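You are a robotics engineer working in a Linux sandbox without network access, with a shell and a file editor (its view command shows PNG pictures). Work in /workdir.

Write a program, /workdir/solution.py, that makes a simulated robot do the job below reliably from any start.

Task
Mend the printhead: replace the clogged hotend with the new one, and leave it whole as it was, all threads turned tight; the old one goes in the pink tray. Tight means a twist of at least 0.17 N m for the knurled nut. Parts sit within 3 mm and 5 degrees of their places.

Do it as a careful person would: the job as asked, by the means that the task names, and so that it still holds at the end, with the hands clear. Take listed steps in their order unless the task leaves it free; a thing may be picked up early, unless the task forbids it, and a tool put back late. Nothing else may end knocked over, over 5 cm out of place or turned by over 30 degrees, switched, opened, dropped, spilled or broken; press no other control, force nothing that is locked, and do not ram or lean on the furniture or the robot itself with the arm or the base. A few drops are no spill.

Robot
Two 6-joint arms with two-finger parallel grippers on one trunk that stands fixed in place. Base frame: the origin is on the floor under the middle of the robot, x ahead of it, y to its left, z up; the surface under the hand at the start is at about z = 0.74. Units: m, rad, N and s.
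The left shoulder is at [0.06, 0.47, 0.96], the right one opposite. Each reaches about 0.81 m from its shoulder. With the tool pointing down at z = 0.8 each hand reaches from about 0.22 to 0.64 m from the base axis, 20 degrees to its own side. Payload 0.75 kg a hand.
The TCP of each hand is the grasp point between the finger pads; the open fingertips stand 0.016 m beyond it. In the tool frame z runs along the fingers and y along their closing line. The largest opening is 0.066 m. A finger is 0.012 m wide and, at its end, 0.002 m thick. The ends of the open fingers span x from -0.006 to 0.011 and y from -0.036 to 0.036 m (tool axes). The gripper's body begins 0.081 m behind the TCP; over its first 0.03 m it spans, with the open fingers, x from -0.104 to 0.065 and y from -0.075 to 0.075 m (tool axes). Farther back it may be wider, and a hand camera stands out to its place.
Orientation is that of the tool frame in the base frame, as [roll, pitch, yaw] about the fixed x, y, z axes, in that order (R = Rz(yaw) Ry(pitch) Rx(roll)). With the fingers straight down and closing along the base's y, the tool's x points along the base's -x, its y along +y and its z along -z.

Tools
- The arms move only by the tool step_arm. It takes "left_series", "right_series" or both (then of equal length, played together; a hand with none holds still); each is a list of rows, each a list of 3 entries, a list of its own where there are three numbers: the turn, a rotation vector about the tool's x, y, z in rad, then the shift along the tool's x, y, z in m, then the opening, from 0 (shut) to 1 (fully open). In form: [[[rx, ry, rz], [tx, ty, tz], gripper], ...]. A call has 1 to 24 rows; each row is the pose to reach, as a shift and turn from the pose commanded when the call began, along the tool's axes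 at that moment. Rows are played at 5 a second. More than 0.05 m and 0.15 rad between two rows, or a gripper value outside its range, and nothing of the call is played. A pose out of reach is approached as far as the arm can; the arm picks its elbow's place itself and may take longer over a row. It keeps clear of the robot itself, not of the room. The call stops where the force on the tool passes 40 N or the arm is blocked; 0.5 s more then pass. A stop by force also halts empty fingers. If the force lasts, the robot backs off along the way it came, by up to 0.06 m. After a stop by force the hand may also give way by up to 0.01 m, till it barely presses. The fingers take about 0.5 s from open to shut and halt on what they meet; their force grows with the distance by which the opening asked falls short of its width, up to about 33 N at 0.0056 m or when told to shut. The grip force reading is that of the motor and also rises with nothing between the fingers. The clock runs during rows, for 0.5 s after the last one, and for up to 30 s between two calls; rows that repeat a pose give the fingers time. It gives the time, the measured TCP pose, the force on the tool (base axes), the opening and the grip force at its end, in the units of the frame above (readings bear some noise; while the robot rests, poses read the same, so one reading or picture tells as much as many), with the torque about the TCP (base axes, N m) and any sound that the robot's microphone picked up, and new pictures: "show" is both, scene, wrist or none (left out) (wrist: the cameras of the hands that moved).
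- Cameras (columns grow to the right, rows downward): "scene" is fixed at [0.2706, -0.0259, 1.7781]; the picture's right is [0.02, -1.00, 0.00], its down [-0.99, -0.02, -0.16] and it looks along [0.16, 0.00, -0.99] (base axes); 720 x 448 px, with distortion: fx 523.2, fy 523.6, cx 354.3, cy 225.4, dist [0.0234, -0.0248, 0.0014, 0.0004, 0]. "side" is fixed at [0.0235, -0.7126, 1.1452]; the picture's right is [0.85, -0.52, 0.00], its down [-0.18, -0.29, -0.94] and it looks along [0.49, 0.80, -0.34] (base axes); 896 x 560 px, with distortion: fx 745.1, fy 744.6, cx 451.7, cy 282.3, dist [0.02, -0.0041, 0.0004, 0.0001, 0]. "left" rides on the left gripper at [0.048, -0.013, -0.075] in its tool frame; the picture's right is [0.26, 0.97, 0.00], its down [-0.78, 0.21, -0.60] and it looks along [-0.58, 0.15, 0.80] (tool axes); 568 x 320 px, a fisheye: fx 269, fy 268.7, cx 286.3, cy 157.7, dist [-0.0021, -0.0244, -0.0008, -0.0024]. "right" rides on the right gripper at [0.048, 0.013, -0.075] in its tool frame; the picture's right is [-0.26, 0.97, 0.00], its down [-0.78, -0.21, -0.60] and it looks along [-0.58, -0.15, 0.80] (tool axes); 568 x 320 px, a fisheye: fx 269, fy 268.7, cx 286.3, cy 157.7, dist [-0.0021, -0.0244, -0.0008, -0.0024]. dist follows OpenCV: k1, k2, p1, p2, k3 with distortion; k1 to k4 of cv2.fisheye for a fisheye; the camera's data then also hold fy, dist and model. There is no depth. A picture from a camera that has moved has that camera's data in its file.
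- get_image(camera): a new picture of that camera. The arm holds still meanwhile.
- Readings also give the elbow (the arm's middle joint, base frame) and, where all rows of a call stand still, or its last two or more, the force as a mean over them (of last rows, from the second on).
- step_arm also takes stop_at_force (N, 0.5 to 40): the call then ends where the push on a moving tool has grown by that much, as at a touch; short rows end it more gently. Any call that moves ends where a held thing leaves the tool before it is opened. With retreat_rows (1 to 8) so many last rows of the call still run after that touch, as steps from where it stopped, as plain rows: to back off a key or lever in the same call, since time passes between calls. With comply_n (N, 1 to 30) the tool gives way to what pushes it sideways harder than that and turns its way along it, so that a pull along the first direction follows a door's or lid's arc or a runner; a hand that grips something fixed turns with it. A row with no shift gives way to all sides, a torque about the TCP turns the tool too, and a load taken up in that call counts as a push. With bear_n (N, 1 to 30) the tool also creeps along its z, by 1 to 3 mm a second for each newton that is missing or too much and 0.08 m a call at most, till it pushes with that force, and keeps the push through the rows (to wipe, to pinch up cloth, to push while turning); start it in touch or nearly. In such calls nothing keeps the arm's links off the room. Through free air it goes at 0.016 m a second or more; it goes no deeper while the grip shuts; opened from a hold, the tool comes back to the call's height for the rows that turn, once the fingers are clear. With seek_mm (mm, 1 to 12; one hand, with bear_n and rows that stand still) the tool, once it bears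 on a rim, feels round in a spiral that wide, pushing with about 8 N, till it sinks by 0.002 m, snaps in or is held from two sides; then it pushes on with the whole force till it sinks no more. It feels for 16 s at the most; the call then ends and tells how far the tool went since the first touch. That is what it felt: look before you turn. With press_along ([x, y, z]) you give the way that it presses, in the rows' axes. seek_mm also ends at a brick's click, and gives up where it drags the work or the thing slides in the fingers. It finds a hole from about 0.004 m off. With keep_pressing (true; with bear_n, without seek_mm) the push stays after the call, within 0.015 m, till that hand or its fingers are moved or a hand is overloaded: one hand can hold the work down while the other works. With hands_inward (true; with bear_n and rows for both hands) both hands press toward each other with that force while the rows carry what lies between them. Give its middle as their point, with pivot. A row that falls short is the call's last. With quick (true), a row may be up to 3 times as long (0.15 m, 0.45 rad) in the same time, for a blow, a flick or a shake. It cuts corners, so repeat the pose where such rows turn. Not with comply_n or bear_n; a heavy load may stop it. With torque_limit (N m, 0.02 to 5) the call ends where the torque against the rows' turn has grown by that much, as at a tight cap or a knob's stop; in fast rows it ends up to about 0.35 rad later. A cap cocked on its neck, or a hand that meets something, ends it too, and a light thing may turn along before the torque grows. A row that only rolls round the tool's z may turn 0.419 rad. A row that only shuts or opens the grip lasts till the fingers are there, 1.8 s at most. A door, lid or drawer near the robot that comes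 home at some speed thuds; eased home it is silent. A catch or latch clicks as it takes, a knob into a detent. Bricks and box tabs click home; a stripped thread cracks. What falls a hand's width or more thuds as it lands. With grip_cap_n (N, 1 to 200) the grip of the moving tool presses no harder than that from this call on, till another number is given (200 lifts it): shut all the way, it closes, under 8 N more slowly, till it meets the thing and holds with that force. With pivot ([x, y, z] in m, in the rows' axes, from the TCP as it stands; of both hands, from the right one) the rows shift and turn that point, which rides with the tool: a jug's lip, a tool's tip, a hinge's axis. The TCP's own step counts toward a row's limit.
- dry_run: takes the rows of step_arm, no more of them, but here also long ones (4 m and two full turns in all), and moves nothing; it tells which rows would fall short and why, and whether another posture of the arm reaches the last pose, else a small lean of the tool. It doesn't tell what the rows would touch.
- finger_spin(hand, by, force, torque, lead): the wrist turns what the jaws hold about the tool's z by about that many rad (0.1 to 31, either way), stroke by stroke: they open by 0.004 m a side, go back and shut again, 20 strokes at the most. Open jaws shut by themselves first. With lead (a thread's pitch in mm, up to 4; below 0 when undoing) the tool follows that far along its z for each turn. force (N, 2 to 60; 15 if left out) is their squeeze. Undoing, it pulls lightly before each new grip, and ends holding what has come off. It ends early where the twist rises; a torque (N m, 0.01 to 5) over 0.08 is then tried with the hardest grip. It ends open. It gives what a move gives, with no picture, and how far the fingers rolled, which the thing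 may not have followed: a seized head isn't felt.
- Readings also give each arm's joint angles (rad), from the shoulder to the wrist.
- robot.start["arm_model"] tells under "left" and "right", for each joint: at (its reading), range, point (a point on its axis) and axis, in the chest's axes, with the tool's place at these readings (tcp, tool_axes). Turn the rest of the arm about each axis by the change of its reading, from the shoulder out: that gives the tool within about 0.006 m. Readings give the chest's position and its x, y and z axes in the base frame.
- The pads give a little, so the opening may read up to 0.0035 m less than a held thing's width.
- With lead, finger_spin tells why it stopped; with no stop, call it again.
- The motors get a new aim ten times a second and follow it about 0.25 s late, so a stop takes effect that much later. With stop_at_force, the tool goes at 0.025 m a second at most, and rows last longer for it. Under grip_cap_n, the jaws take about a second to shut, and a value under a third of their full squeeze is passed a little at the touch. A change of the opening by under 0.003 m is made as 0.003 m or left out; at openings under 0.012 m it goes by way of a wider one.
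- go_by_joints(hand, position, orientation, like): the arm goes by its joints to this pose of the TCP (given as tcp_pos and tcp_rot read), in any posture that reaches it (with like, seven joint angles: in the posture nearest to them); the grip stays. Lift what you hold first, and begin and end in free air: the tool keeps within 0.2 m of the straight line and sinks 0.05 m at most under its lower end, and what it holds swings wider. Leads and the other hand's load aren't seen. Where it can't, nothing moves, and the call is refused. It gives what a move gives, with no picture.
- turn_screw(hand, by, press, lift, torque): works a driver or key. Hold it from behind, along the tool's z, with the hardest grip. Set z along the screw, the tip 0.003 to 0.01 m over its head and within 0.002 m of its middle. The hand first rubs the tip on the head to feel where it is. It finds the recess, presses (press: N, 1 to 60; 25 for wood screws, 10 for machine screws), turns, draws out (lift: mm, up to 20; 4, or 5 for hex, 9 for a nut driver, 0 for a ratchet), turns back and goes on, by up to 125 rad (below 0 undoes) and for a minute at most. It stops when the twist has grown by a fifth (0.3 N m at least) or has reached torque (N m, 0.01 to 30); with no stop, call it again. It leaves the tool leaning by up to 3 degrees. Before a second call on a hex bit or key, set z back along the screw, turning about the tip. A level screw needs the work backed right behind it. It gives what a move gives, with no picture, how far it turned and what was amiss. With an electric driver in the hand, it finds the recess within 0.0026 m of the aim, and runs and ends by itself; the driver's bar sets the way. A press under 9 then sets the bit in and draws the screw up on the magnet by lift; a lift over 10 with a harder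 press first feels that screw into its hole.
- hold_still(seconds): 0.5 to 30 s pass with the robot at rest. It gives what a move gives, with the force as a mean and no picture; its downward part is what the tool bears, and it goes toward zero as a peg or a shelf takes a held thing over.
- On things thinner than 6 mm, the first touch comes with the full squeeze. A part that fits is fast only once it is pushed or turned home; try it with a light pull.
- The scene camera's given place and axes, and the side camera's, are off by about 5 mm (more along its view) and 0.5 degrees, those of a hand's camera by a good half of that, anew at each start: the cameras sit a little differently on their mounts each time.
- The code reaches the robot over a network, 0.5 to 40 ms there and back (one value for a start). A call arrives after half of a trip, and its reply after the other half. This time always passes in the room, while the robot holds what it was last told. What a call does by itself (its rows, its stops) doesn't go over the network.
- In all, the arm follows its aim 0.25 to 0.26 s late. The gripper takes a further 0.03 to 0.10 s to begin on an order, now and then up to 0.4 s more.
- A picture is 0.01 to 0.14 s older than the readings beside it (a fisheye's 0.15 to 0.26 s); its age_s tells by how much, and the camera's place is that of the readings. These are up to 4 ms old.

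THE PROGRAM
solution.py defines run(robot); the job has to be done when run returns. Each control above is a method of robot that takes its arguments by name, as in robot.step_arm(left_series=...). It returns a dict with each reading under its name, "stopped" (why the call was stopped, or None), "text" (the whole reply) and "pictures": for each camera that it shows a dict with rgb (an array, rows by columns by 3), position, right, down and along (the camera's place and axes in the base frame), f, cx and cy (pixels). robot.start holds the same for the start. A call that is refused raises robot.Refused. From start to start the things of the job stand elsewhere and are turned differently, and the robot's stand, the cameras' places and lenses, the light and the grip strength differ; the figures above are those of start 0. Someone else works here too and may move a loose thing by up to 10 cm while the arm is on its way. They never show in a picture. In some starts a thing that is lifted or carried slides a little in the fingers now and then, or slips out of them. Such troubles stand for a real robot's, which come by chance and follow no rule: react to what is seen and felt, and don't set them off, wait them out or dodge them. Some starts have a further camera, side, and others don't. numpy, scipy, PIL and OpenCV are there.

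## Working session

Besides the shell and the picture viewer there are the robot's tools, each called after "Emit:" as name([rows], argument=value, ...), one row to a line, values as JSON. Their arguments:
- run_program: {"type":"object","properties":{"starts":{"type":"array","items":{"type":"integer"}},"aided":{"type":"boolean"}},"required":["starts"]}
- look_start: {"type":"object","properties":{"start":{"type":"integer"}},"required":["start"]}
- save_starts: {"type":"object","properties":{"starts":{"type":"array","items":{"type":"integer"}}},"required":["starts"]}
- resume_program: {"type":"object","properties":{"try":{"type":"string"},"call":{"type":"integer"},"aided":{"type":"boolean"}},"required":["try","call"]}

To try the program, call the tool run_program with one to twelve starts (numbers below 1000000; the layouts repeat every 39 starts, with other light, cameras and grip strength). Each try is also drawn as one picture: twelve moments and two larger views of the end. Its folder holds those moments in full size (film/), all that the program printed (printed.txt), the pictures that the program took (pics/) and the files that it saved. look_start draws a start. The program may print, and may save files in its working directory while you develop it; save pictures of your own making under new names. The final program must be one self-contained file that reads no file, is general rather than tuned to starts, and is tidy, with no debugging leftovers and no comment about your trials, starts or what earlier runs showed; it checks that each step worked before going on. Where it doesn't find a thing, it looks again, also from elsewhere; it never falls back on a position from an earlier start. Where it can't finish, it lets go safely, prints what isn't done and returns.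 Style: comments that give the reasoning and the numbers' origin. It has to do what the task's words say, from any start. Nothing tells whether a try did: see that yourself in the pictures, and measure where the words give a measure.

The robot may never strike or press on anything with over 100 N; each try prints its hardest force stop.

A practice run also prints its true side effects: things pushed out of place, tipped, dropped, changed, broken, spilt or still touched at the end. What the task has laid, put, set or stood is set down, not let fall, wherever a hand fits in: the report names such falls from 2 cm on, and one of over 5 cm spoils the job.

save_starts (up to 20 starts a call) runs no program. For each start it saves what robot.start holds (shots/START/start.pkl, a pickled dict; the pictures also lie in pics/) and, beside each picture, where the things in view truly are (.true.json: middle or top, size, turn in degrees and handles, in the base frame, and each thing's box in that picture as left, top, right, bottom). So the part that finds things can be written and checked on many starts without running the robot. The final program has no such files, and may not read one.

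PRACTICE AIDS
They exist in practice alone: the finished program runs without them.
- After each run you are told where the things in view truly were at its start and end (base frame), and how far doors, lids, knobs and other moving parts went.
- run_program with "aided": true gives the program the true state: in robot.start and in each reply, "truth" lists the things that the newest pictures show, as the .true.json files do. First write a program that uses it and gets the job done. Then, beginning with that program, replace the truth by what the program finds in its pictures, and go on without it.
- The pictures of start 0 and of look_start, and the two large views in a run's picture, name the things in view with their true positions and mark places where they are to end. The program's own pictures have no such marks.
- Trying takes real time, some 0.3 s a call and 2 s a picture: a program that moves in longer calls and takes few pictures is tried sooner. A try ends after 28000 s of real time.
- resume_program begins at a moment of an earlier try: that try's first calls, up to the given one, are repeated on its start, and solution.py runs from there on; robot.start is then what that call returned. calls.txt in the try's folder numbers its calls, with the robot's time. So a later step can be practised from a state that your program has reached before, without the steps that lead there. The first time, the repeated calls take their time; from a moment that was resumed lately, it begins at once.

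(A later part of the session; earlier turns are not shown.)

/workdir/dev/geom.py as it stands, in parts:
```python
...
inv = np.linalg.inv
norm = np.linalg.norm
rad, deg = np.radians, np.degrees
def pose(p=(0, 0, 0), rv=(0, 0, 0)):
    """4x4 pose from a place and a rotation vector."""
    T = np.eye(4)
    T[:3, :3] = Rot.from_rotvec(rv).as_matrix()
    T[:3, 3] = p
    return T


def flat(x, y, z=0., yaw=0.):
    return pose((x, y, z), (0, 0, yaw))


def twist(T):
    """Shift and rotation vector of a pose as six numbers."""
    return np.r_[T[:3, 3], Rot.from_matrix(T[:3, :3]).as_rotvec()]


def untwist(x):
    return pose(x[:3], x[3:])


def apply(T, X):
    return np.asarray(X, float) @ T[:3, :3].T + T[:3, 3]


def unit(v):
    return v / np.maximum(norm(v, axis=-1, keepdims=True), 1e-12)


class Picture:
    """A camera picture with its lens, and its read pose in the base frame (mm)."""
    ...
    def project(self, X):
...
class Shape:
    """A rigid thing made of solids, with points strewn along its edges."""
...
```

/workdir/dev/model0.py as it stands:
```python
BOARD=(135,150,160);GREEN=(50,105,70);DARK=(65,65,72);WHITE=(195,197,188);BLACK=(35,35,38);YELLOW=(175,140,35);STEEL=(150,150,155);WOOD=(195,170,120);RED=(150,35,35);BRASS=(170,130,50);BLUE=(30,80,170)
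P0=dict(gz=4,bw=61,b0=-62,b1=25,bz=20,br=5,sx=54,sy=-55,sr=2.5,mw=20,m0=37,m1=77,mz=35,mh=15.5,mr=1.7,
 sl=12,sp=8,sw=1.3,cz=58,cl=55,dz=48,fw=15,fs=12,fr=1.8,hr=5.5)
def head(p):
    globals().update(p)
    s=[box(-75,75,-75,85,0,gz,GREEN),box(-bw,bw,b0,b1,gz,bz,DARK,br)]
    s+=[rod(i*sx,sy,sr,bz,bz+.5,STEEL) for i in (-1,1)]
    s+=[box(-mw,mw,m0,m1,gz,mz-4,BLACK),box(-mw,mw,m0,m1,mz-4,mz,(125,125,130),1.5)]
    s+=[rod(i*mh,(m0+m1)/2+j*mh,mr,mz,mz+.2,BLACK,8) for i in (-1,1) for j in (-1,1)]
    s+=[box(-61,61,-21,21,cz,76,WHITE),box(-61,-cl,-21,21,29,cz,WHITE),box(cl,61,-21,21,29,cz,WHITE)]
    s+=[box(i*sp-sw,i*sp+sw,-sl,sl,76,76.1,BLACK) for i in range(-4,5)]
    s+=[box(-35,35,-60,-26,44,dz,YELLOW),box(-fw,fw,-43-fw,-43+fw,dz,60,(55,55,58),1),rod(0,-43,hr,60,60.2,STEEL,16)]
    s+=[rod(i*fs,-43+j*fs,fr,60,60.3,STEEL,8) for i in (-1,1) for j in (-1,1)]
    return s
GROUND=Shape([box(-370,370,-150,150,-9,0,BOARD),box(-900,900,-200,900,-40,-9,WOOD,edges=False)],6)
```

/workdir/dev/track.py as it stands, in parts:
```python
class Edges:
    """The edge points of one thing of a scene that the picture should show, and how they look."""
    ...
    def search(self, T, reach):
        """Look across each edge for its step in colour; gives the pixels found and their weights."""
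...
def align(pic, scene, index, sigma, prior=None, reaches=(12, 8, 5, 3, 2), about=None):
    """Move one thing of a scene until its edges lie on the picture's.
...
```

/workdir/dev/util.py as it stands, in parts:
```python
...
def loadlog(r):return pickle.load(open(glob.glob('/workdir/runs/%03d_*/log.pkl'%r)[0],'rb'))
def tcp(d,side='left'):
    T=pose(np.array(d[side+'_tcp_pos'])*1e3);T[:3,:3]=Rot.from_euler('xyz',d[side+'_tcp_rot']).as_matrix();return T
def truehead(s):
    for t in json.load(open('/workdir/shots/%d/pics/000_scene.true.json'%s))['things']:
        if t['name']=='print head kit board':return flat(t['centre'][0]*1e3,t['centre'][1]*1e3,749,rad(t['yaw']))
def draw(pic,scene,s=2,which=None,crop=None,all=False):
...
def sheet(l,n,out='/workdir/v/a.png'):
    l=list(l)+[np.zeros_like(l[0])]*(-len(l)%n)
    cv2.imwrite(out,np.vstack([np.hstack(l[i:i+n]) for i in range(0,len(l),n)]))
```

View /workdir/v/a.png

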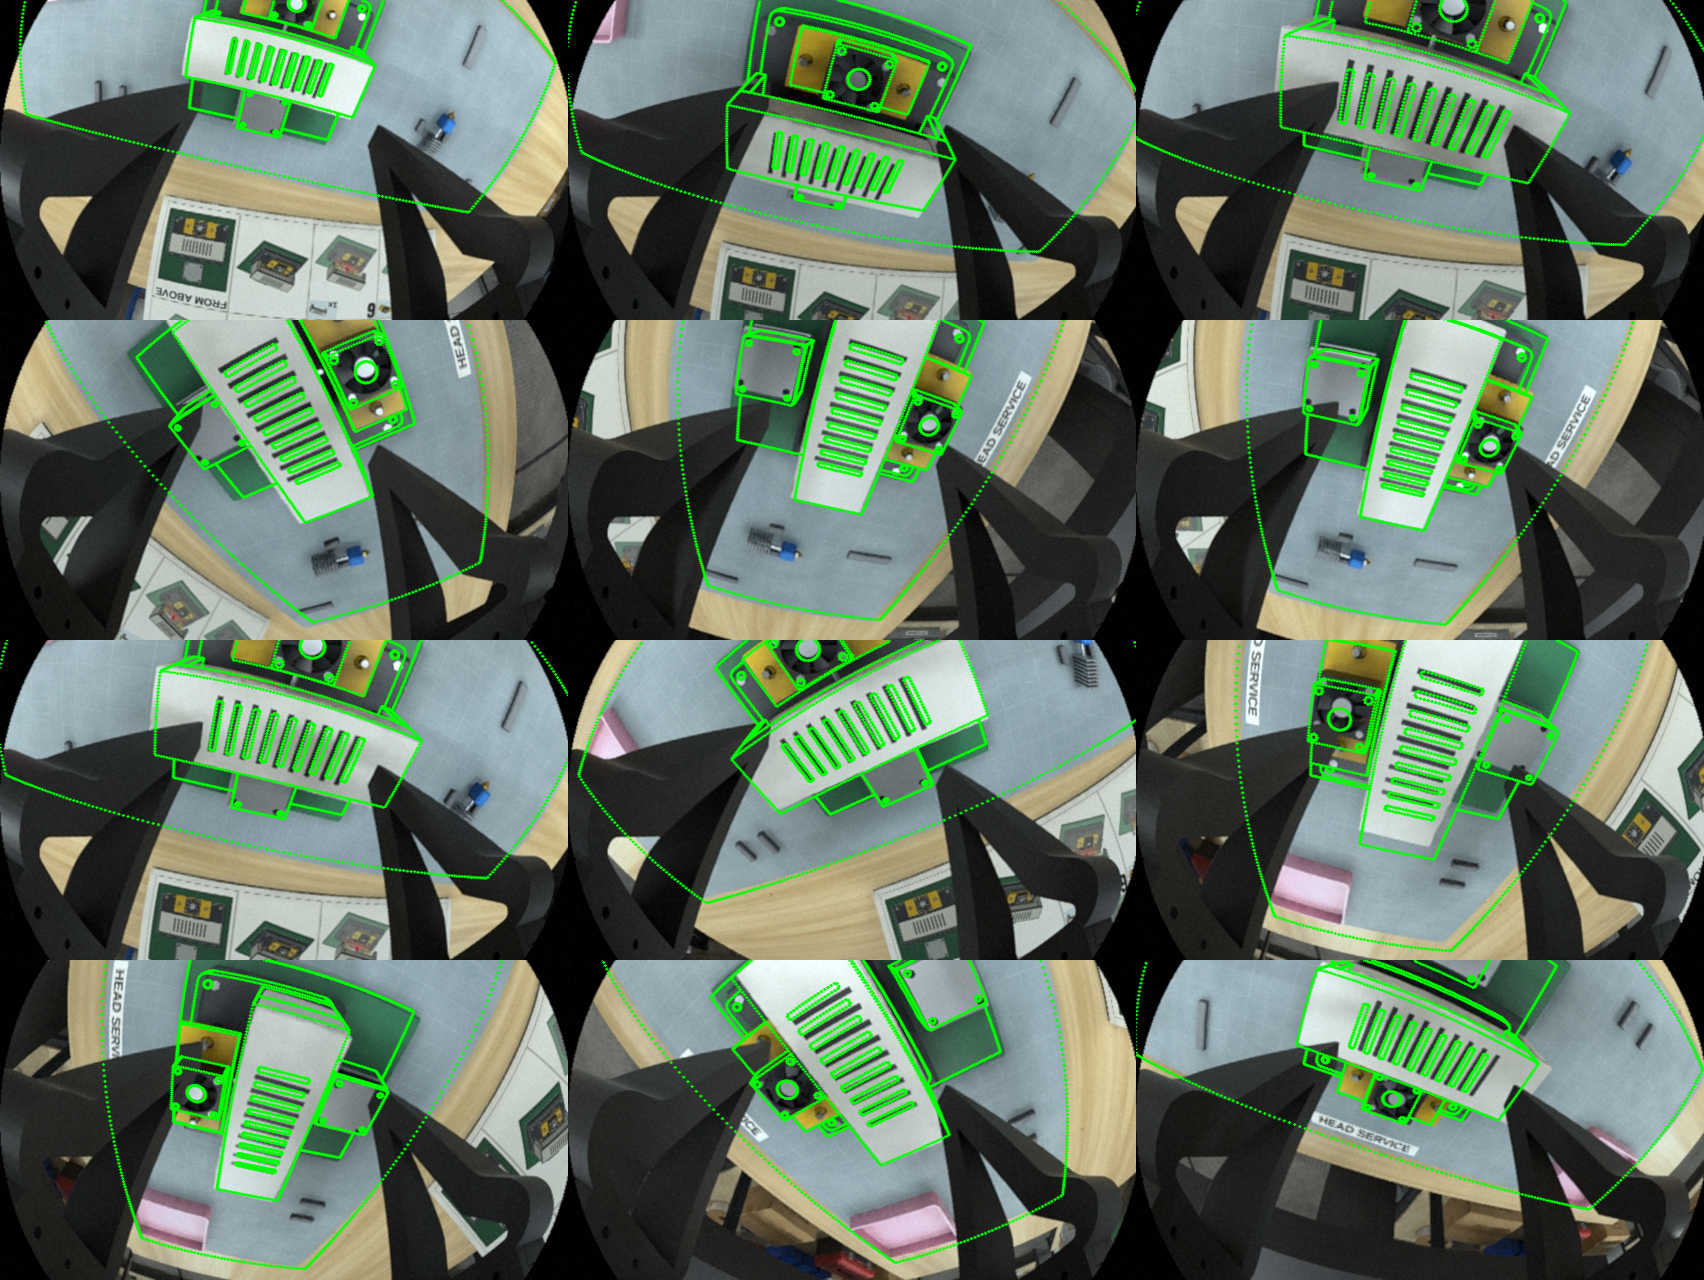

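```bash
cd /workdir; cat >> dev/util.py <<'E'
from scipy.optimize import least_squares
def bundle(build,P,free,views,reaches=(6,4,3,2),verbose=True,psig=3.):
    """build(P)->{name:solids}; views: list of dict(pic, poses={key:T}, items=[(name,key,offset or None)], extra=[(shape,T or key)])"""
    P=dict(P);P00=dict(P)
    for reach in reaches:
        sh={k:Shape(v,getattr(build,'spacing',{}).get(k,1.5)) for k,v in build(P).items()};dX={k:[] for k in sh}
        for f in free:
            Q=dict(P);Q[f]+=.05;b=build(Q)
            for k in sh:dX[k].append((Shape(b[k],counts=sh[k].counts).points-sh[k].points)/.05)
        dX={k:np.array(v).reshape(len(free),len(sh[k].points),3) for k,v in dX.items()}
        Hs=np.eye(len(free))/psig**2;g=np.array([P00[f]-P[f] for f in free])/psig**2;back=[];res=[]
        for v in views:
            pic=v['pic'];keys=list(v['poses']);nk=6*len(keys)
            scene=[(sh[n],v['poses'][k]) for n,k in v['items']]+[(s,v['poses'][T] if isinstance(T,str) else T) for s,T in v.get('extra',[])]
            Js=[];ms=[];ws=[]
            for i,(n,k) in enumerate(v['items']):
                T=scene[i][1];e=Edges(pic,scene,i,3000)
                if not len(e.X):continue
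                found,w=e.search(T,reach);X=apply(T,e.X);px=pic.project(X)
                sl=np.stack([np.sum((pic.project(X+.05*T[:3,j])-px)*e.across,1) for j in range(3)],1)/.05
                Jp=np.zeros((len(X),nk));o=6*keys.index(k);Jp[:,o:o+6]=np.hstack([sl,np.cross(e.X,sl)])
                Js.append(np.hstack([Jp,np.einsum('fnk,nk->nf',dX[n][:,e.k],sl)]));m=np.sum((found-px)*e.across,1);ms.append(m)
                ws.append(w/(1+(m/(reach*.45))**2)**2);res.append(m[w>.2])
            J=np.vstack(Js);m=np.concatenate(ms);w=np.concatenate(ws)
            A=J.T@(J*w[:,None]);b=J.T@(w*m);A[:nk,:nk]+=np.diag(np.tile([1/25]*3+[1/.05**2]*3,len(keys)))
            Ai=inv(A[:nk,:nk]);Hs+=A[nk:,nk:]-A[nk:,:nk]@Ai@A[:nk,nk:];g+=b[nk:]-A[nk:,:nk]@Ai@b[:nk];back.append((Ai,A[:nk,nk:],b[:nk],keys))
        dp=np.linalg.solve(Hs,g) if free else np.zeros(0)
        for f,x in zip(free,dp):P[f]+=x
        for v,(Ai,B,b,keys) in zip(views,back):
            x=Ai@(b-B@dp)
            for i,k in enumerate(keys):v['poses'][k]=v['poses'][k]@untwist(x[6*i:6*i+6])
        res=np.concatenate(res)
        if verbose:print('reach',reach,'n',len(res),'med',np.median(np.abs(res)))
    if verbose and free:print(', '.join('%s=%.2f(%.2f)'%(f,P[f],s) for f,s in zip(free,np.sqrt(np.diag(inv(Hs))))))
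    return P
E
cat > dev/t1.py <<'E'
exec(open('/workdir/dev/util.py').read());exec(open('/workdir/dev/model0.py').read())
log=loadlog(3);H=truehead(0);S=Shape(head(P0));views=[]
for n,tag,k,d in log:
    if n=='step_arm':last=d
    if n=='get_image' and k['camera']=='left':
        pic=Picture(d['pictures']['left']);T=inv(pic.read)@H;t=time.time()
        f=align(pic,[(S,T),(GROUND,T)],0,[8]*3+[.08]*3);print(f.share,f.count,time.time()-t)
        views.append(dict(pic=pic,poses={'h':f.T},items=[('head','h'),('ground','h')],tcp=tcp(last)))
b=lambda p:{'head':head(p),'ground':GROUND.solids};b.spacing={'ground':6}
P=bundle(b,P0,[k for k in P0 if k not in ('cz','cl')],views,(8,8,6,6,4,4,3,2,2))
S=Shape(head(P))
for v in views:
    M=inv(v['tcp'])@v['pic'].read;true=H@inv(v['poses']['h'])@inv(M);D=true@inv(v['tcp'])
    print('tcp err base',true[:3,3]-v['tcp'][:3,3],deg(twist(D)[3:]),'tool',twist(inv(v['tcp'])@true)[:3],deg(twist(inv(v['tcp'])@true)[3:]),M[:3,3])
sheet([draw(v['pic'],[(S,v['poses']['h']),(GROUND,v['poses']['h'])],1.5) for v in views[:8]],2)
E
python3 dev/t1.py
```

```text
0.616938616938617 794 0.09811806678771973
0.5416401780038144 852 0.13185858726501465
0.5810473815461347 699 0.09890198707580566
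0.44752877454299256 661 0.13753938674926758
0.5634256278171281 875 0.13541245460510254
0.5416413373860183 891 0.14582109451293945
0.5869565217391305 702 0.0989525318145752
0.4450506625097428 571 0.09083032608032227
0.432510885341074 596 0.1297769546508789
0.5648942252715837 988 0.14305496215820312
0.6016096579476862 897 0.12049126625061035
0.42630744849445323 538 0.10926365852355957
reach 8 n 16954 med 1.031899203865335
reach 8 n 17585 med 0.4948371762063948
reach 6 n 17457 med 0.2515169010309281
reach 6 n 17440 med 0.21400742822895286
reach 4 n 17290 med 0.20309433983964692
reach 4 n 17182 med 0.20048423673728283
reach 3 n 17024 med 0.19739777912207987
reach 2 n 16741 med 0.18811433552862863
reach 2 n 16729 med 0.18438480055627596
gz=6.78(0.06), bw=63.20(0.09), b0=-57.27(0.06), b1=27.80(0.08), bz=26.86(0.14), br=2.46(0.32), sx=54.63(0.10), sy=-50.33(0.08), sr=2.84(0.06), mw=20.79(0.04), m0=35.16(0.05), m1=76.30(0.10), mz=31.15(0.11), mh=15.72(0.05), mr=1.92(0.05), sl=12.93(0.02), sp=7.55(0.00), sw=1.07(0.01), dz=49.26(0.08), fw=14.98(0.03), fs=11.47(0.03), fr=2.07(0.03), hr=5.24(0.03)
tcp err base [ 1.66  3.33 -2.7 ] [-0.76  1.04  1.05] tool [-1.67  3.32  2.71] [ 0.76  1.04 -1.05] [ 48.15 -13.01 -74.21]
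tcp err base [ 1.08  2.26 -4.  ] [-0.5   1.3   1.79] tool [-1.06  2.28  3.99] [ 0.49  1.29 -1.8 ] [ 48.21 -13.24 -74.39]
tcp err base [ 2.77  2.7  -1.92] [-0.76  1.08  1.59] tool [-2.78  2.69  1.92] [ 0.76  1.08 -1.59] [ 48.34 -13.3  -74.38]
tcp err base [ 1.3   4.91 -4.55] [-0.34  1.73  1.55] tool [-4.43  2.49  4.55] [-1.    1.45 -1.55] [ 48.34 -13.06 -74.41]
tcp err base [ 0.66  4.62 -3.22] [-0.77  2.18  1.43] tool [-4.65 -0.64  3.17] [-2.16  0.75 -1.46] [ 48.55 -12.75 -74.46]
tcp err base [ 1.16  5.16 -3.  ] [-0.59  2.02  1.26] tool [-5.19 -1.12  2.96] [-2.    0.56 -1.3 ] [ 48.52 -12.93 -74.41]
tcp err base [ 1.87  2.42 -2.83] [-0.72  1.18  1.43] tool [-1.86  2.43  2.83] [ 0.73  1.17 -1.43] [ 48.38 -13.04 -74.41]
tcp err base [ 1.88  1.57 -1.71] [-1.3   0.94  1.45] tool [-0.16  2.44  1.71] [ 1.56 -0.28 -1.47] [ 47.91 -13.02 -74.47]
tcp err base [ 1.81 -0.57  5.83] [-1.95  0.67  1.67] tool [-0.5   1.74 -5.86] [ 0.68 -1.97 -1.64] [ 48.13 -13.09 -72.47]
tcp err base [ 0.24  2.07 -3.32] [-1.66  1.25  1.96] tool [2.07 0.23 3.32] [ 1.25 -1.65 -1.96] [ 47.65 -12.97 -74.32]
tcp err base [-0.88  2.25 -2.11] [-1.79  1.77  1.65] tool [ 0.86 -2.25  2.13] [-0.13 -2.52 -1.63] [ 47.7  -12.63 -74.24]
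tcp err base [-1.41 -7.23 -5.71] [ 4.79  2.32 -2.17] tool [-2.44  6.93  5.74] [ 5.07 -1.62  2.18] [ 48.37 -12.52 -74.56]
```

View /workdir/v/a.png

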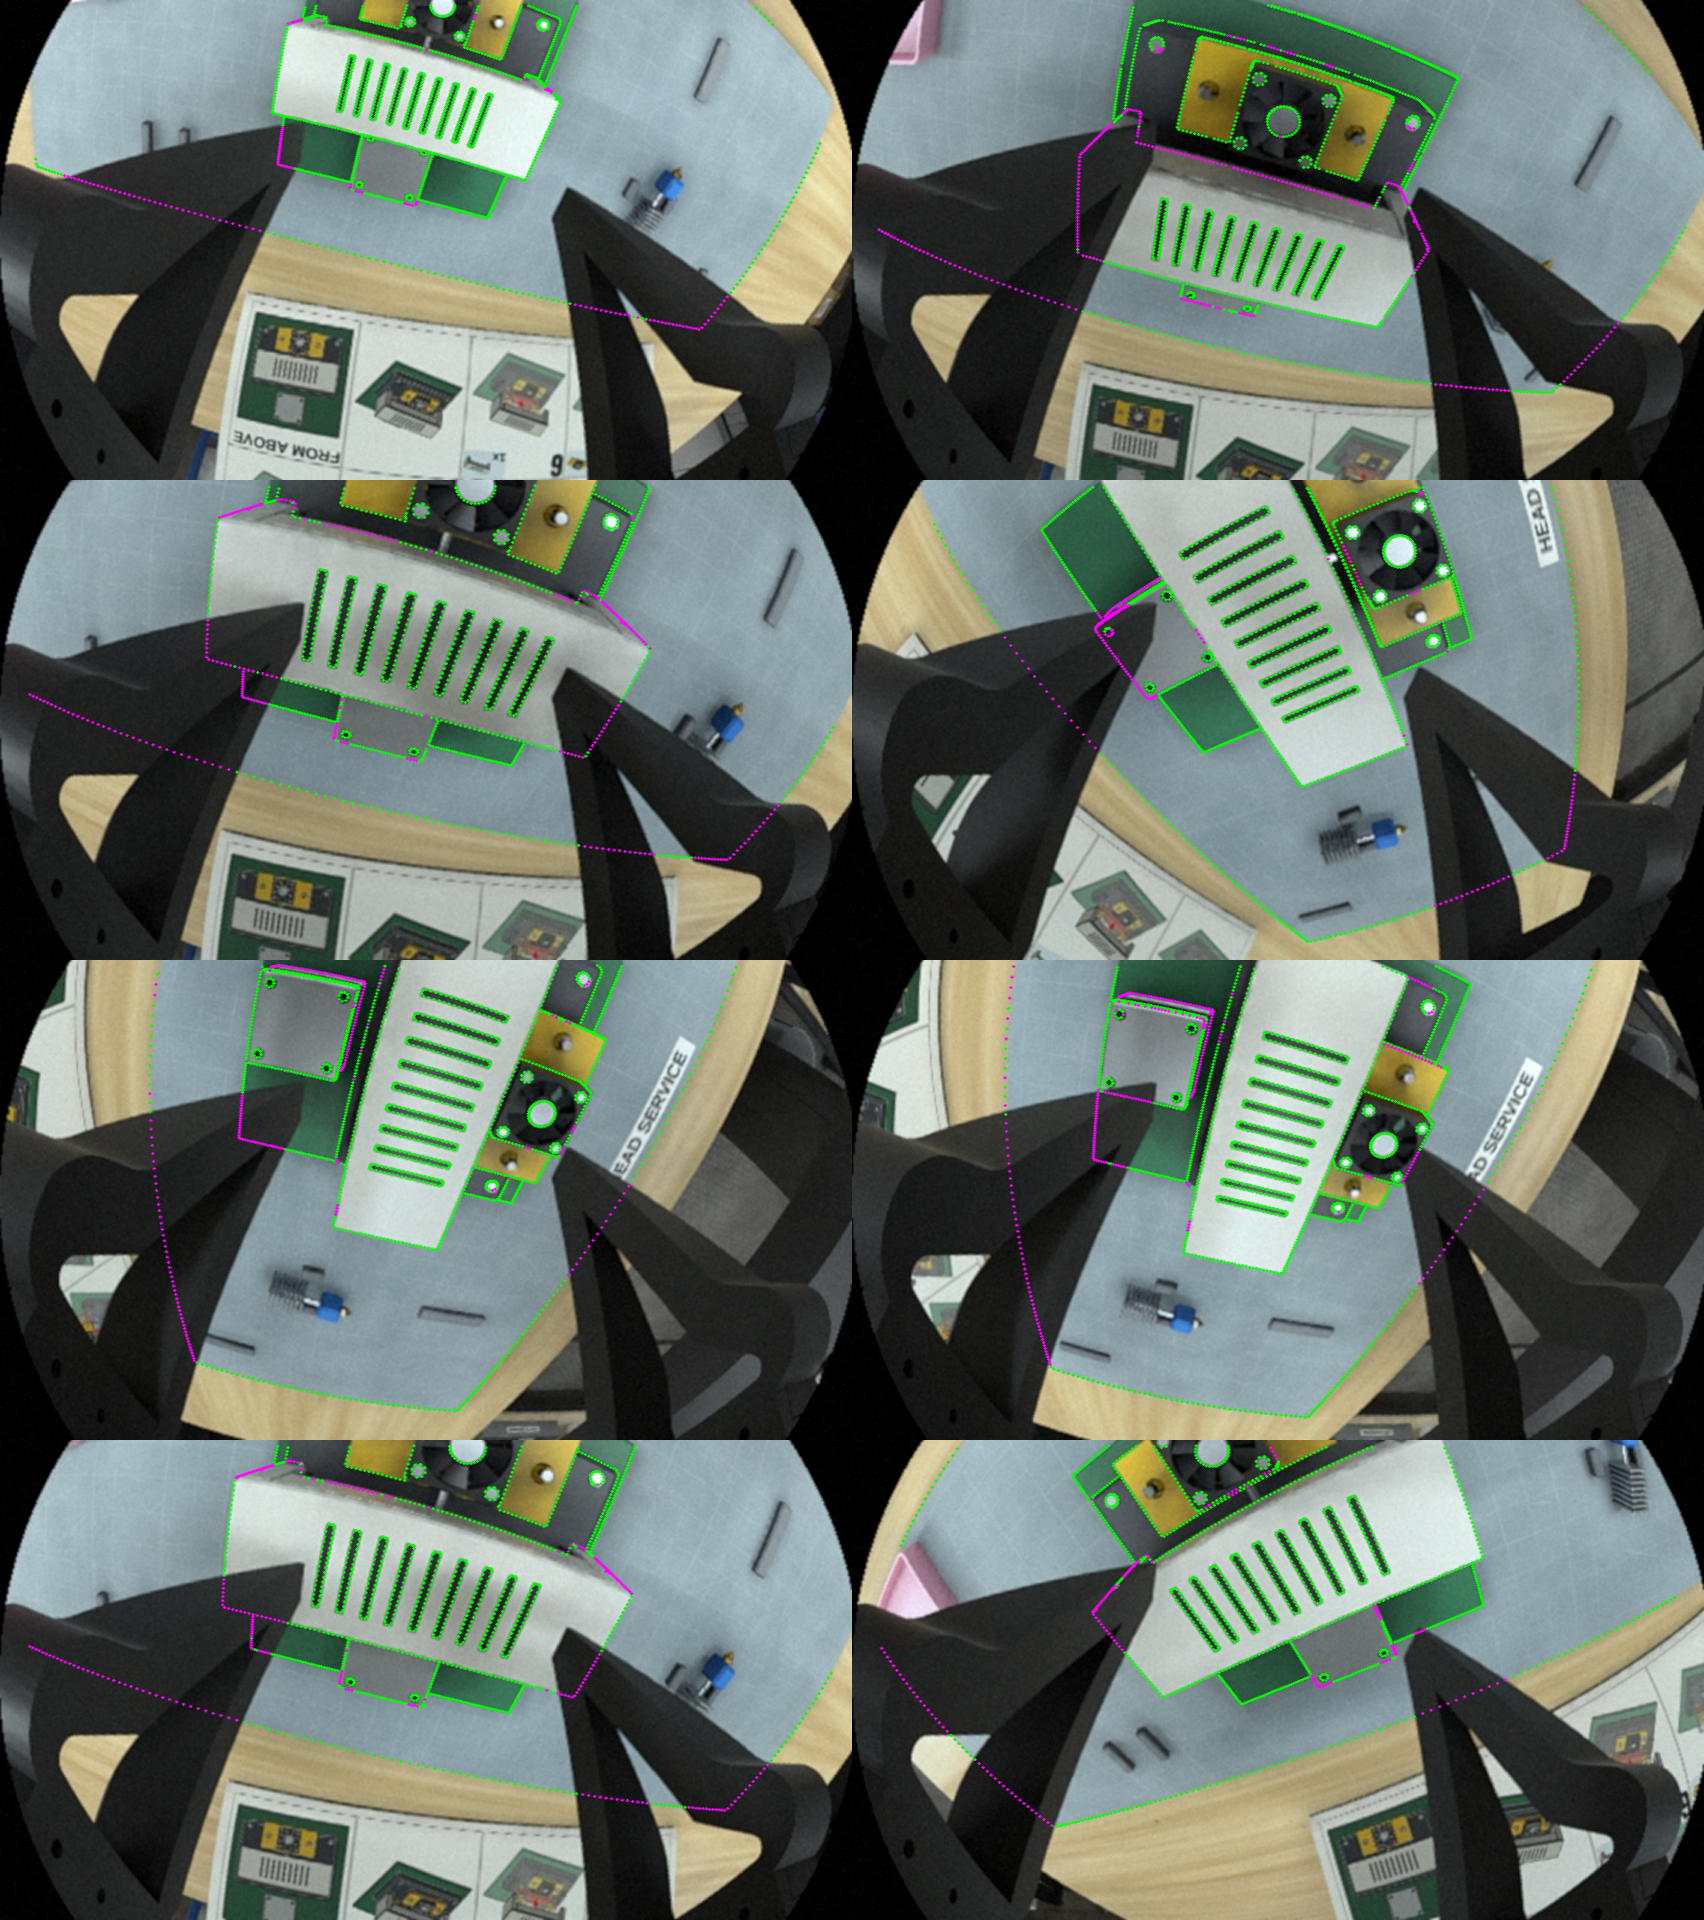

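```bash
cd /workdir; cat > dev/arm.py <<'E'


JOINTS = [0, 1, 3, 4, 5, 6]     # the third reading is a joint that this arm doesn't have
WIDEST = 66.                    # largest opening
TIP = 16.                       # fingertips beyond the TCP


def upright(yaw):
    """Tool pointing down; at yaw 0 the fingers close along y and the camera is on the -x side."""
    return flat(0, 0, 0, yaw) @ np.diag([-1., 1., -1., 1.])


class Arm:
    """One arm in the terms of its own readings (base frame, mm)."""

    def __init__(self, robot, side):
        self.robot, self.side = robot, side
        start = robot.start
        model = start['arm_model'][side]
        axes, chest = np.array(start['chest axes']), np.array(start['chest position'])
        self.at = np.array(model['at'])[JOINTS]
        self.limits = np.array(model['range'])[JOINTS]
        self.points = (np.array(model['point'])[JOINTS] @ axes + chest) * 1000
        self.axes = unit(np.array(model['axis'])[JOINTS] @ axes)
        self.home = pose((np.array(model['tcp']) @ axes + chest) * 1000)
        self.home[:3, :3] = Rot.from_matrix((np.array(model['tool_axes']) @ axes).T).as_matrix()
        self.wrist = apply(inv(self.home), self.points[4])
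        self.note(start)
        self.command = self.read.copy()
        self.grip = min(self.opening / WIDEST, 1.)
        # Friction holds each joint short of its command by `play`, whichever way it comes, and
        # the arm's weight by `sag`. First guesses (degrees); both are learnt from every free move.
        self.play = rad([.16, .8, .6, .25, .5, .3])
        self.sag = rad([0., -.6, .2, 0., -.3, 0.])

    def note(self, reply):
        side = self.side
        self.reply = reply
        self.read = pose(np.array(reply[side + '_tcp_pos']) * 1000)
        self.read[:3, :3] = Rot.from_euler('xyz', reply[side + '_tcp_rot']).as_matrix()
        self.q = self.solve(self.read, np.array(reply[side + '_joint angles'])[JOINTS])
        self.opening = reply[side + '_opening'] * 1000
        self.force = np.array(reply[side + '_ft_force'])

    def forward(self, q):
        """Tool pose at these joint angles, and its Jacobian."""
        T, axes, points = np.eye(4), [], []
        for axis, point, R in zip(self.axes, self.points, Rot.from_rotvec(self.axes * (q - self.at)[:, None]).as_matrix()):
            axes.append(T[:3, :3] @ axis)
            points.append(apply(T, point))
            E = np.eye(4)
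            E[:3, :3], E[:3, 3] = R, point - R @ point
            T = T @ E
        T = T @ self.home
        return T, np.hstack([np.cross(axes, T[:3, 3] - points), np.array(axes) * 200]).T

    def solve(self, T, q):
        """Joint angles near q for a tool pose."""
        q = np.array(q, float)
        for _ in range(25):
            F, J = self.forward(q)
            miss = np.r_[T[:3, 3] - F[:3, 3], 200 * Rot.from_matrix(T[:3, :3] @ F[:3, :3].T).as_rotvec()]
            if norm(miss) < .02:
                break
            q += np.clip(np.linalg.solve(J.T @ J + 4 * np.eye(6), J.T @ miss), -.3, .3)
        return q

    def stretch(self, T):
        """Distance from the shoulder to the wrist at a tool pose; the straight arm spans 606."""
        return norm(apply(T, self.wrist) - self.points[1])

    def roll_to(self, T):
        """The turn about the tool's z that leads to T within the last joint's range, and that joint's angle then."""
        D = self.read[:3, :3].T @ T[:3, :3]
        roll = np.arctan2(D[1, 0] - D[0, 1], D[0, 0] + D[1, 1])
        q = self.solve(T @ flat(0, 0, 0, -roll), self.q)
        sense = np.sign(self.axes[5] @ self.home[:3, 2])
        end = (q[5] + sense * roll + np.pi) % (2 * np.pi) - np.pi
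        return (end - q[5]) * sense, end

    def line(self, A, B, step, roll=None):
        """Poses from A to B, no more than `step` and 0.12 rad apart."""
        D = inv(A) @ B
        if roll is None:
            roll = np.arctan2(D[1, 0] - D[0, 1], D[0, 0] + D[1, 1])
        swing = twist(D @ flat(0, 0, 0, -roll))[3:]
        n = int(np.ceil(max(norm(D[:3, 3]) / step, (abs(roll) + norm(swing)) / .12, 1)))
        return [A @ pose(D[:3, 3] * s, swing * s) @ flat(0, 0, 0, roll * s) for s in np.arange(1, n + 1) / n]

    def send(self, poses, grip=None, **options):
        """Play commanded poses; gives the last reply."""
        if grip is not None:
            self.grip = float(np.clip(grip / WIDEST, 0, 1))
        while poses:
            now, poses = poses[:24], poses[24:]
            steps = [twist(inv(self.command) @ T) for T in now]
            rows = [[x[3:].tolist(), (x[:3] / 1000).tolist(), self.grip] for x in steps]
            self.note(self.robot.step_arm(**{self.side + '_series': rows}, **options))
            self.command = now[-1]
            if self.reply['stopped']:
                self.command = self.read.copy()
                break
        return self.reply

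    def follow(self, poses, grip=None, rest=1, free=True, **options):
        """Bring the readings along these poses: each joint is commanded ahead by its play and sag."""
        q, ahead = self.q, self.solve(self.command, self.q) - self.q
        path = [q]
        for T in poses:
            path.append(self.solve(T, path[-1]))
        commands, way = [], np.zeros(6)
        for T, q in zip(poses, path[1:]):
            moving = np.abs(q - path[0]) > rad(.04)
            if not commands:
                turning = path[0].copy()
            moving = np.abs(q - turning) > rad(.04)
            way = np.where(moving, np.sign(q - turning), way)
            turning = np.where(moving, q, turning)
            ahead = np.where(way != 0, self.sag + way * self.play, np.clip(ahead, self.sag - .8 * self.play, self.sag + .8 * self.play))
            commands.append(self.forward(q + ahead)[0] @ inv(self.forward(q)[0]) @ T)
        self.send(commands + commands[-1:] * rest, grip, **options)
        if free and not self.reply['stopped']:
            slid = (way != 0) & (np.sign(self.q - path[0]) == way) & (np.abs(self.q - path[0]) > rad(.12))
            miss = np.clip(np.where(slid, path[-1] - self.q, 0), -rad(1), rad(1))
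            self.sag += .4 * miss
            self.play = np.clip(self.play + .2 * miss * way, rad(.05), rad(2))
        return self.reply

    def move(self, T, step=30., **more):
        return self.follow(self.line(self.read, T, step, self.roll_to(T)[0]), **more)
E
cat > dev/rec.py <<'E'


import pickle, time, traceback
class Rec:
    def __init__(s,robot):
        s.r=robot;s.start=robot.start;s.Refused=robot.Refused;s.log=[('start','',{},robot.start)];s.tag='';s.n=0
    def __getattr__(s,name):
        def f(**k):
            d=getattr(s.r,name)(**k);s.n+=1;s.log.append((name,s.tag,k,d))
            ex=[l for l in d['text'].split('\n') if not l.startswith(('left_','right_','t:','chest','left joints','right joints','taken'))]
            if ex:print('   [%d %s]'%(s.n,name),' | '.join(ex))
            return d
        return f
    def save(s):pickle.dump(s.log,open('log.pkl','wb'))
np.set_printoptions(precision=1,suppress=True,linewidth=200)
def truth(d,name):
    for t in d['truth']:
        if t['name']==name:return t
E
cat > dev/xp.py <<'E'

P0.update(gz=6.8,bw=63.2,b0=-57.3,b1=27.8,bz=26.9,br=2.5,sx=54.6,sy=-50.3,sr=2.8,mw=20.8,m0=35.2,m1=76.3,mz=31.1,mh=15.7,mr=1.9,sl=12.9,sp=7.55,sw=1.07,dz=49.3,fw=15,fs=11.5,fr=2.07,hr=5.24)
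ALL=head(P0);BASE=ALL[:10];COVER=ALL[10:22];DUCT=ALL[22:]
class X(Arm):
    def init(s,H):
        s.H=H;s.Re=np.eye(3);s.pe=np.zeros(3);s.M=pose([48.2,-13 if s.side=='left' else 13,-74.4]);s.M[:3,:3]=(inv(s.read)@Picture(s.robot.start['pictures'][s.side]).read)[:3,:3];s.static=Shape(ALL)
    def here(s):
        T=s.read.copy();T[:3,:3]=s.Re@T[:3,:3];T[:3,3]+=s.pe;return inv(s.H)@T
    def toread(s,T):
        T=s.H@T;T[:3,:3]=s.Re.T@T[:3,:3];T[:3,3]-=s.pe;return T
    def look(s,tag='',fit=True):
        s.robot.tag=tag;d=s.robot.get_image(camera=s.side);s.robot.tag='';pic=Picture(d['pictures'][s.side]);T=inv(s.here()@s.M)
        if fit:
            f=align(pic,[(s.static,T),(GROUND,T)],0,[4]*3+[.04]*3,about=s.here())
            if f.count>150:
                true=s.H@inv(f.T)@inv(s.M);s.Re=true[:3,:3]@s.read[:3,:3].T;s.pe=true[:3,3]-s.read[:3,3]
            print('look',tag,'%.2f'%f.share,f.count,'pe',s.pe,'Re',deg(Rot.from_matrix(s.Re).as_rotvec()),'at',s.here()[:3,3])
        d['here']=s.here();d['M']=s.M;d['opening']=s.opening
    def go(s,p,yaw,n=1,tilt=0,**k):
        T=pose(p)@upright(rad(yaw+90))@pose(rv=(0,rad(tilt),0))
        for i in range(n):
            s.move(s.toread(T),**k);x=twist(inv(T)@s.here());print('go',s.robot.n,p,yaw,'miss',s.here()[:3,3]-T[:3,3],deg(x[3:]),'F',s.force,'open %.1f'%s.opening,s.reply['stopped'] or '')
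    def grab(s,w):
        s.send([s.command]*2,w);print('grip',s.opening,s.reply[s.side+'_gripper_force'])
def setup(robot,H=None):
    robot=Rec(robot)
    if H is None:
        t=truth(robot.start,'print head kit board');H=flat(t['centre'][0]*1e3,t['centre'][1]*1e3,749,rad(t['yaw']))
    L=X(robot,'left');R=X(robot,'right');L.init(H);R.init(H);return robot,L,R
E
cat > dev/e3.py <<'E'
def run(robot):
    robot,L,R=setup(robot)
    try:
        R.move(pose([300,-300,1000])@upright(0))
        L.go([-280,0,130],0,2)
        for w in (66,50,35,20,0):
            L.grab(w);L.look('finger',False)
        L.go([0,0,130],0,2,grip=66);L.look('all')
        L.go([0,0,110],90,2);L.look('all');L.go([0,0,110],90,1);L.look('all')
        L.go([0,0,77],90,2,step=10);L.look('all');L.go([0,0,77],90,1);L.look('all')
        L.grab(0);L.look('held cover');L.static=Shape(BASE+DUCT)
        for z in (82,87,92,100,115,140):
            L.go([0,0,z],90,1,step=5,free=False);L.look('held cover')
        L.go([-170,70,140],90,1);L.look('held cover');L.go([-170,70,47],90,2,step=10,free=False);L.look('held cover');L.grab(66);L.go([-170,70,110],90,1);L.look('parked cover')
        for p,yaw in (([0,0,110],90),([0,20,100],0),([0,-10,110],0),([0,0,100],-45),([0,0,100],-90),([0,-10,100],-170)):
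            L.go(p,yaw,2);L.look('no cover')
        L.go([0,-43,100],90,2);L.look('no cover');L.go([0,-43,62],90,2,step=10,grip=50);L.look('no cover');L.go([0,-43,60],90,1);L.look('no cover')
        L.grab(0);L.look('held duct');L.static=Shape(BASE)
        for z in (65,70,80,100):
            L.go([0,-43,z],90,1,step=5,free=False);L.look('held duct')
        L.go([0,-115,100],90,1);L.look('held duct');L.go([0,-115,15],90,2,step=10,free=False);L.look('held duct');L.grab(55);L.go([0,-115,90],90,1);L.look('parked duct')
        for p,yaw in (([0,-10,100],90),([0,0,90],0),([0,-30,90],0),([0,0,90],-45),([0,-10,90],-90),([0,-10,90],-170)):
            L.go(p,yaw,2,grip=66);L.look('no duct')
        print(deg(L.play),deg(L.sag))
    finally: robot.save()
E
cat dev/geom.py dev/track.py dev/arm.py dev/rec.py dev/model0.py dev/xp.py dev/e3.py > solution.py
```

```text
(no output)
```

Emit:
run_program(starts=[8], aided=true)

```text
start 8: the program ran to its end; ended at 111 s after 111 calls; force stops 7, the hardest at 50 N; side effects: none; picture: runs/005_start8/film.png
truly, at the start (base frame, m): printhead middle [0.423, 0.156, 0.781], turned -89.0 degrees; new hotend middle [0.329, 0.262, 0.757], turned -101.0 degrees; fan duct middle [0.375, 0.155, 0.801], turned -89.0 degrees; head cover middle [0.418, 0.156, 0.802], turned -89.0 degrees; clogged hotend middle [0.4, 0.156, 0.785], turned -89.0 degrees; pink tray top [0.343, -0.116, 0.753], turned -89.0 degrees; scrap tray middle [0.343, -0.116, 0.759], turned -89.0 degrees; print head kit board middle [0.418, 0.156, 0.748], turned -89.0 degrees; print head leaflet middle [0.731, 0.223, 0.873], turned -86.0 degrees
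truly, at the end (base frame, m): printhead middle [0.444, 0.224, 0.781], turned -82.0 degrees; new hotend middle [0.343, 0.328, 0.757], turned -89.0 degrees; fan duct middle [0.396, 0.218, 0.801], turned -82.0 degrees; head cover middle [0.439, 0.223, 0.802], turned -82.0 degrees; clogged hotend middle [0.421, 0.221, 0.785], turned -82.0 degrees; pink tray top [0.343, -0.115, 0.753], turned -89.0 degrees; print head kit board middle [0.418, 0.156, 0.748], turned -89.0 degrees; scrap tray middle [0.343, -0.115, 0.759], turned -89.0 degrees; print head leaflet middle [0.731, 0.223, 0.873], turned -86.0 degrees
 -0.3] [-0.1  0.9 -2.3] F [-10.5   5.8  10.3] open 66.0 
   [98 step_arm] stops so far: 5, the hardest at 50 N
go 98 [0, 0, 90] 0 miss [ 1.4 -5.6 -0.3] [ 0.   0.9 -2.1] F [-11.3   4.7   9.7] open 66.0 
look no duct 0.07 42 pe [ 12.1 -15.9   1.6] Re [1.5 1.6 6.4] at [ 1.4 -5.6 89.7]
   [100 step_arm] stops so far: 5, the hardest at 50 N
go 100 [0, -30, 90] 0 miss [ 0.  0. -0.] [ 0.1 -0.   0.6] F [ 8.5 -8.6 -3.3] open 66.0 
   [101 step_arm] stops so far: 5, the hardest at 50 N
go 101 [0, -30, 90] 0 miss [0.3 0.3 0.5] [0.1 0.1 0.4] F [-2.6  1.5 -4.2] open 66.0 
look no duct 0.03 28 pe [ 12.1 -15.9   1.6] Re [1.5 1.6 6.4] at [  0.3 -29.7  90.5]
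   [103 step_arm] stops so far: 6, the hardest at 50 N | stopped in row 7 (left hand): the force on the tool passed its limit at 40 N (the readings are from after the stop); the commanded pose is now the measured one
go 103 [0, 0, 90] -45 miss [ -3.5 -23.1  -0.6] [  0.6   3.1 -16.5] F [ 3.9 -3.2  3.3] open 66.0 stopped in row 7 (left hand): the force on the tool passed its limit at 40 N (the readings are from after the stop); the commanded pose is now the measured one
   [104 step_arm] stops so far: 7, the hardest at 50 N | stopped in row 4 (left hand): the force on the tool passed its limit at 42 N (the readings are from after the stop); the commanded pose is now the measured one
go 104 [0, 0, 90] -45 miss [ -3.3 -23.2  -3.1] [  1.2   3.5 -11.1] F [ 5.8 -5.6 -2. ] open 66.0 stopped in row 4 (left hand): the force on the tool passed its limit at 42 N (the readings are from after the stop); the commanded pose is now the measured one
look no duct 0.06 48 pe [ 12.1 -15.9   1.6] Re [1.5 1.6 6.4] at [ -3.3 -23.2  86.9]
   [106 step_arm] stops so far: 7, the hardest at 50 N
go 106 [0, -10, 90] -90 miss [-5.4 -6.2  0.6] [ 1.4  0.3 -0.5] F [-4.7  3.3 -3.8] open 65.0 
   [107 step_arm] stops so far: 7, the hardest at 50 N
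go 107 [0, -10, 90] -90 miss [-1.2 -6.1 -0. ] [0.6 0.1 0.2] F [-12.2   8.8   4.7] open 65.3 
look no duct 0.09 67 pe [ 12.1 -15.9   1.6] Re [1.5 1.6 6.4] at [ -1.2 -16.1  90. ]
   [109 step_arm] stops so far: 7, the hardest at 50 N
go 109 [0, -10, 90] -170 miss [-1.3  1.6 -1.4] [-0.3  0.4  1.3] F [-2.8  2.2  1.4] open 66.0 
   [110 step_arm] stops so far: 7, the hardest at 50 N
go 110 [0, -10, 90] -170 miss [-1.1 -1.1 -1.9] [-0.2 -0.1  0.2] F [-7.7  6.3  0. ] open 66.0 
look no duct 0.02 11 pe [ 12.1 -15.9   1.6] Re [1.5 1.6 6.4] at [ -1.1 -11.1  88.1]
[0.1 0.7 0.4 0.2 0.2 0.4] [ 0.   0.2  0.1 -0.1 -0.2 -0.3]
```

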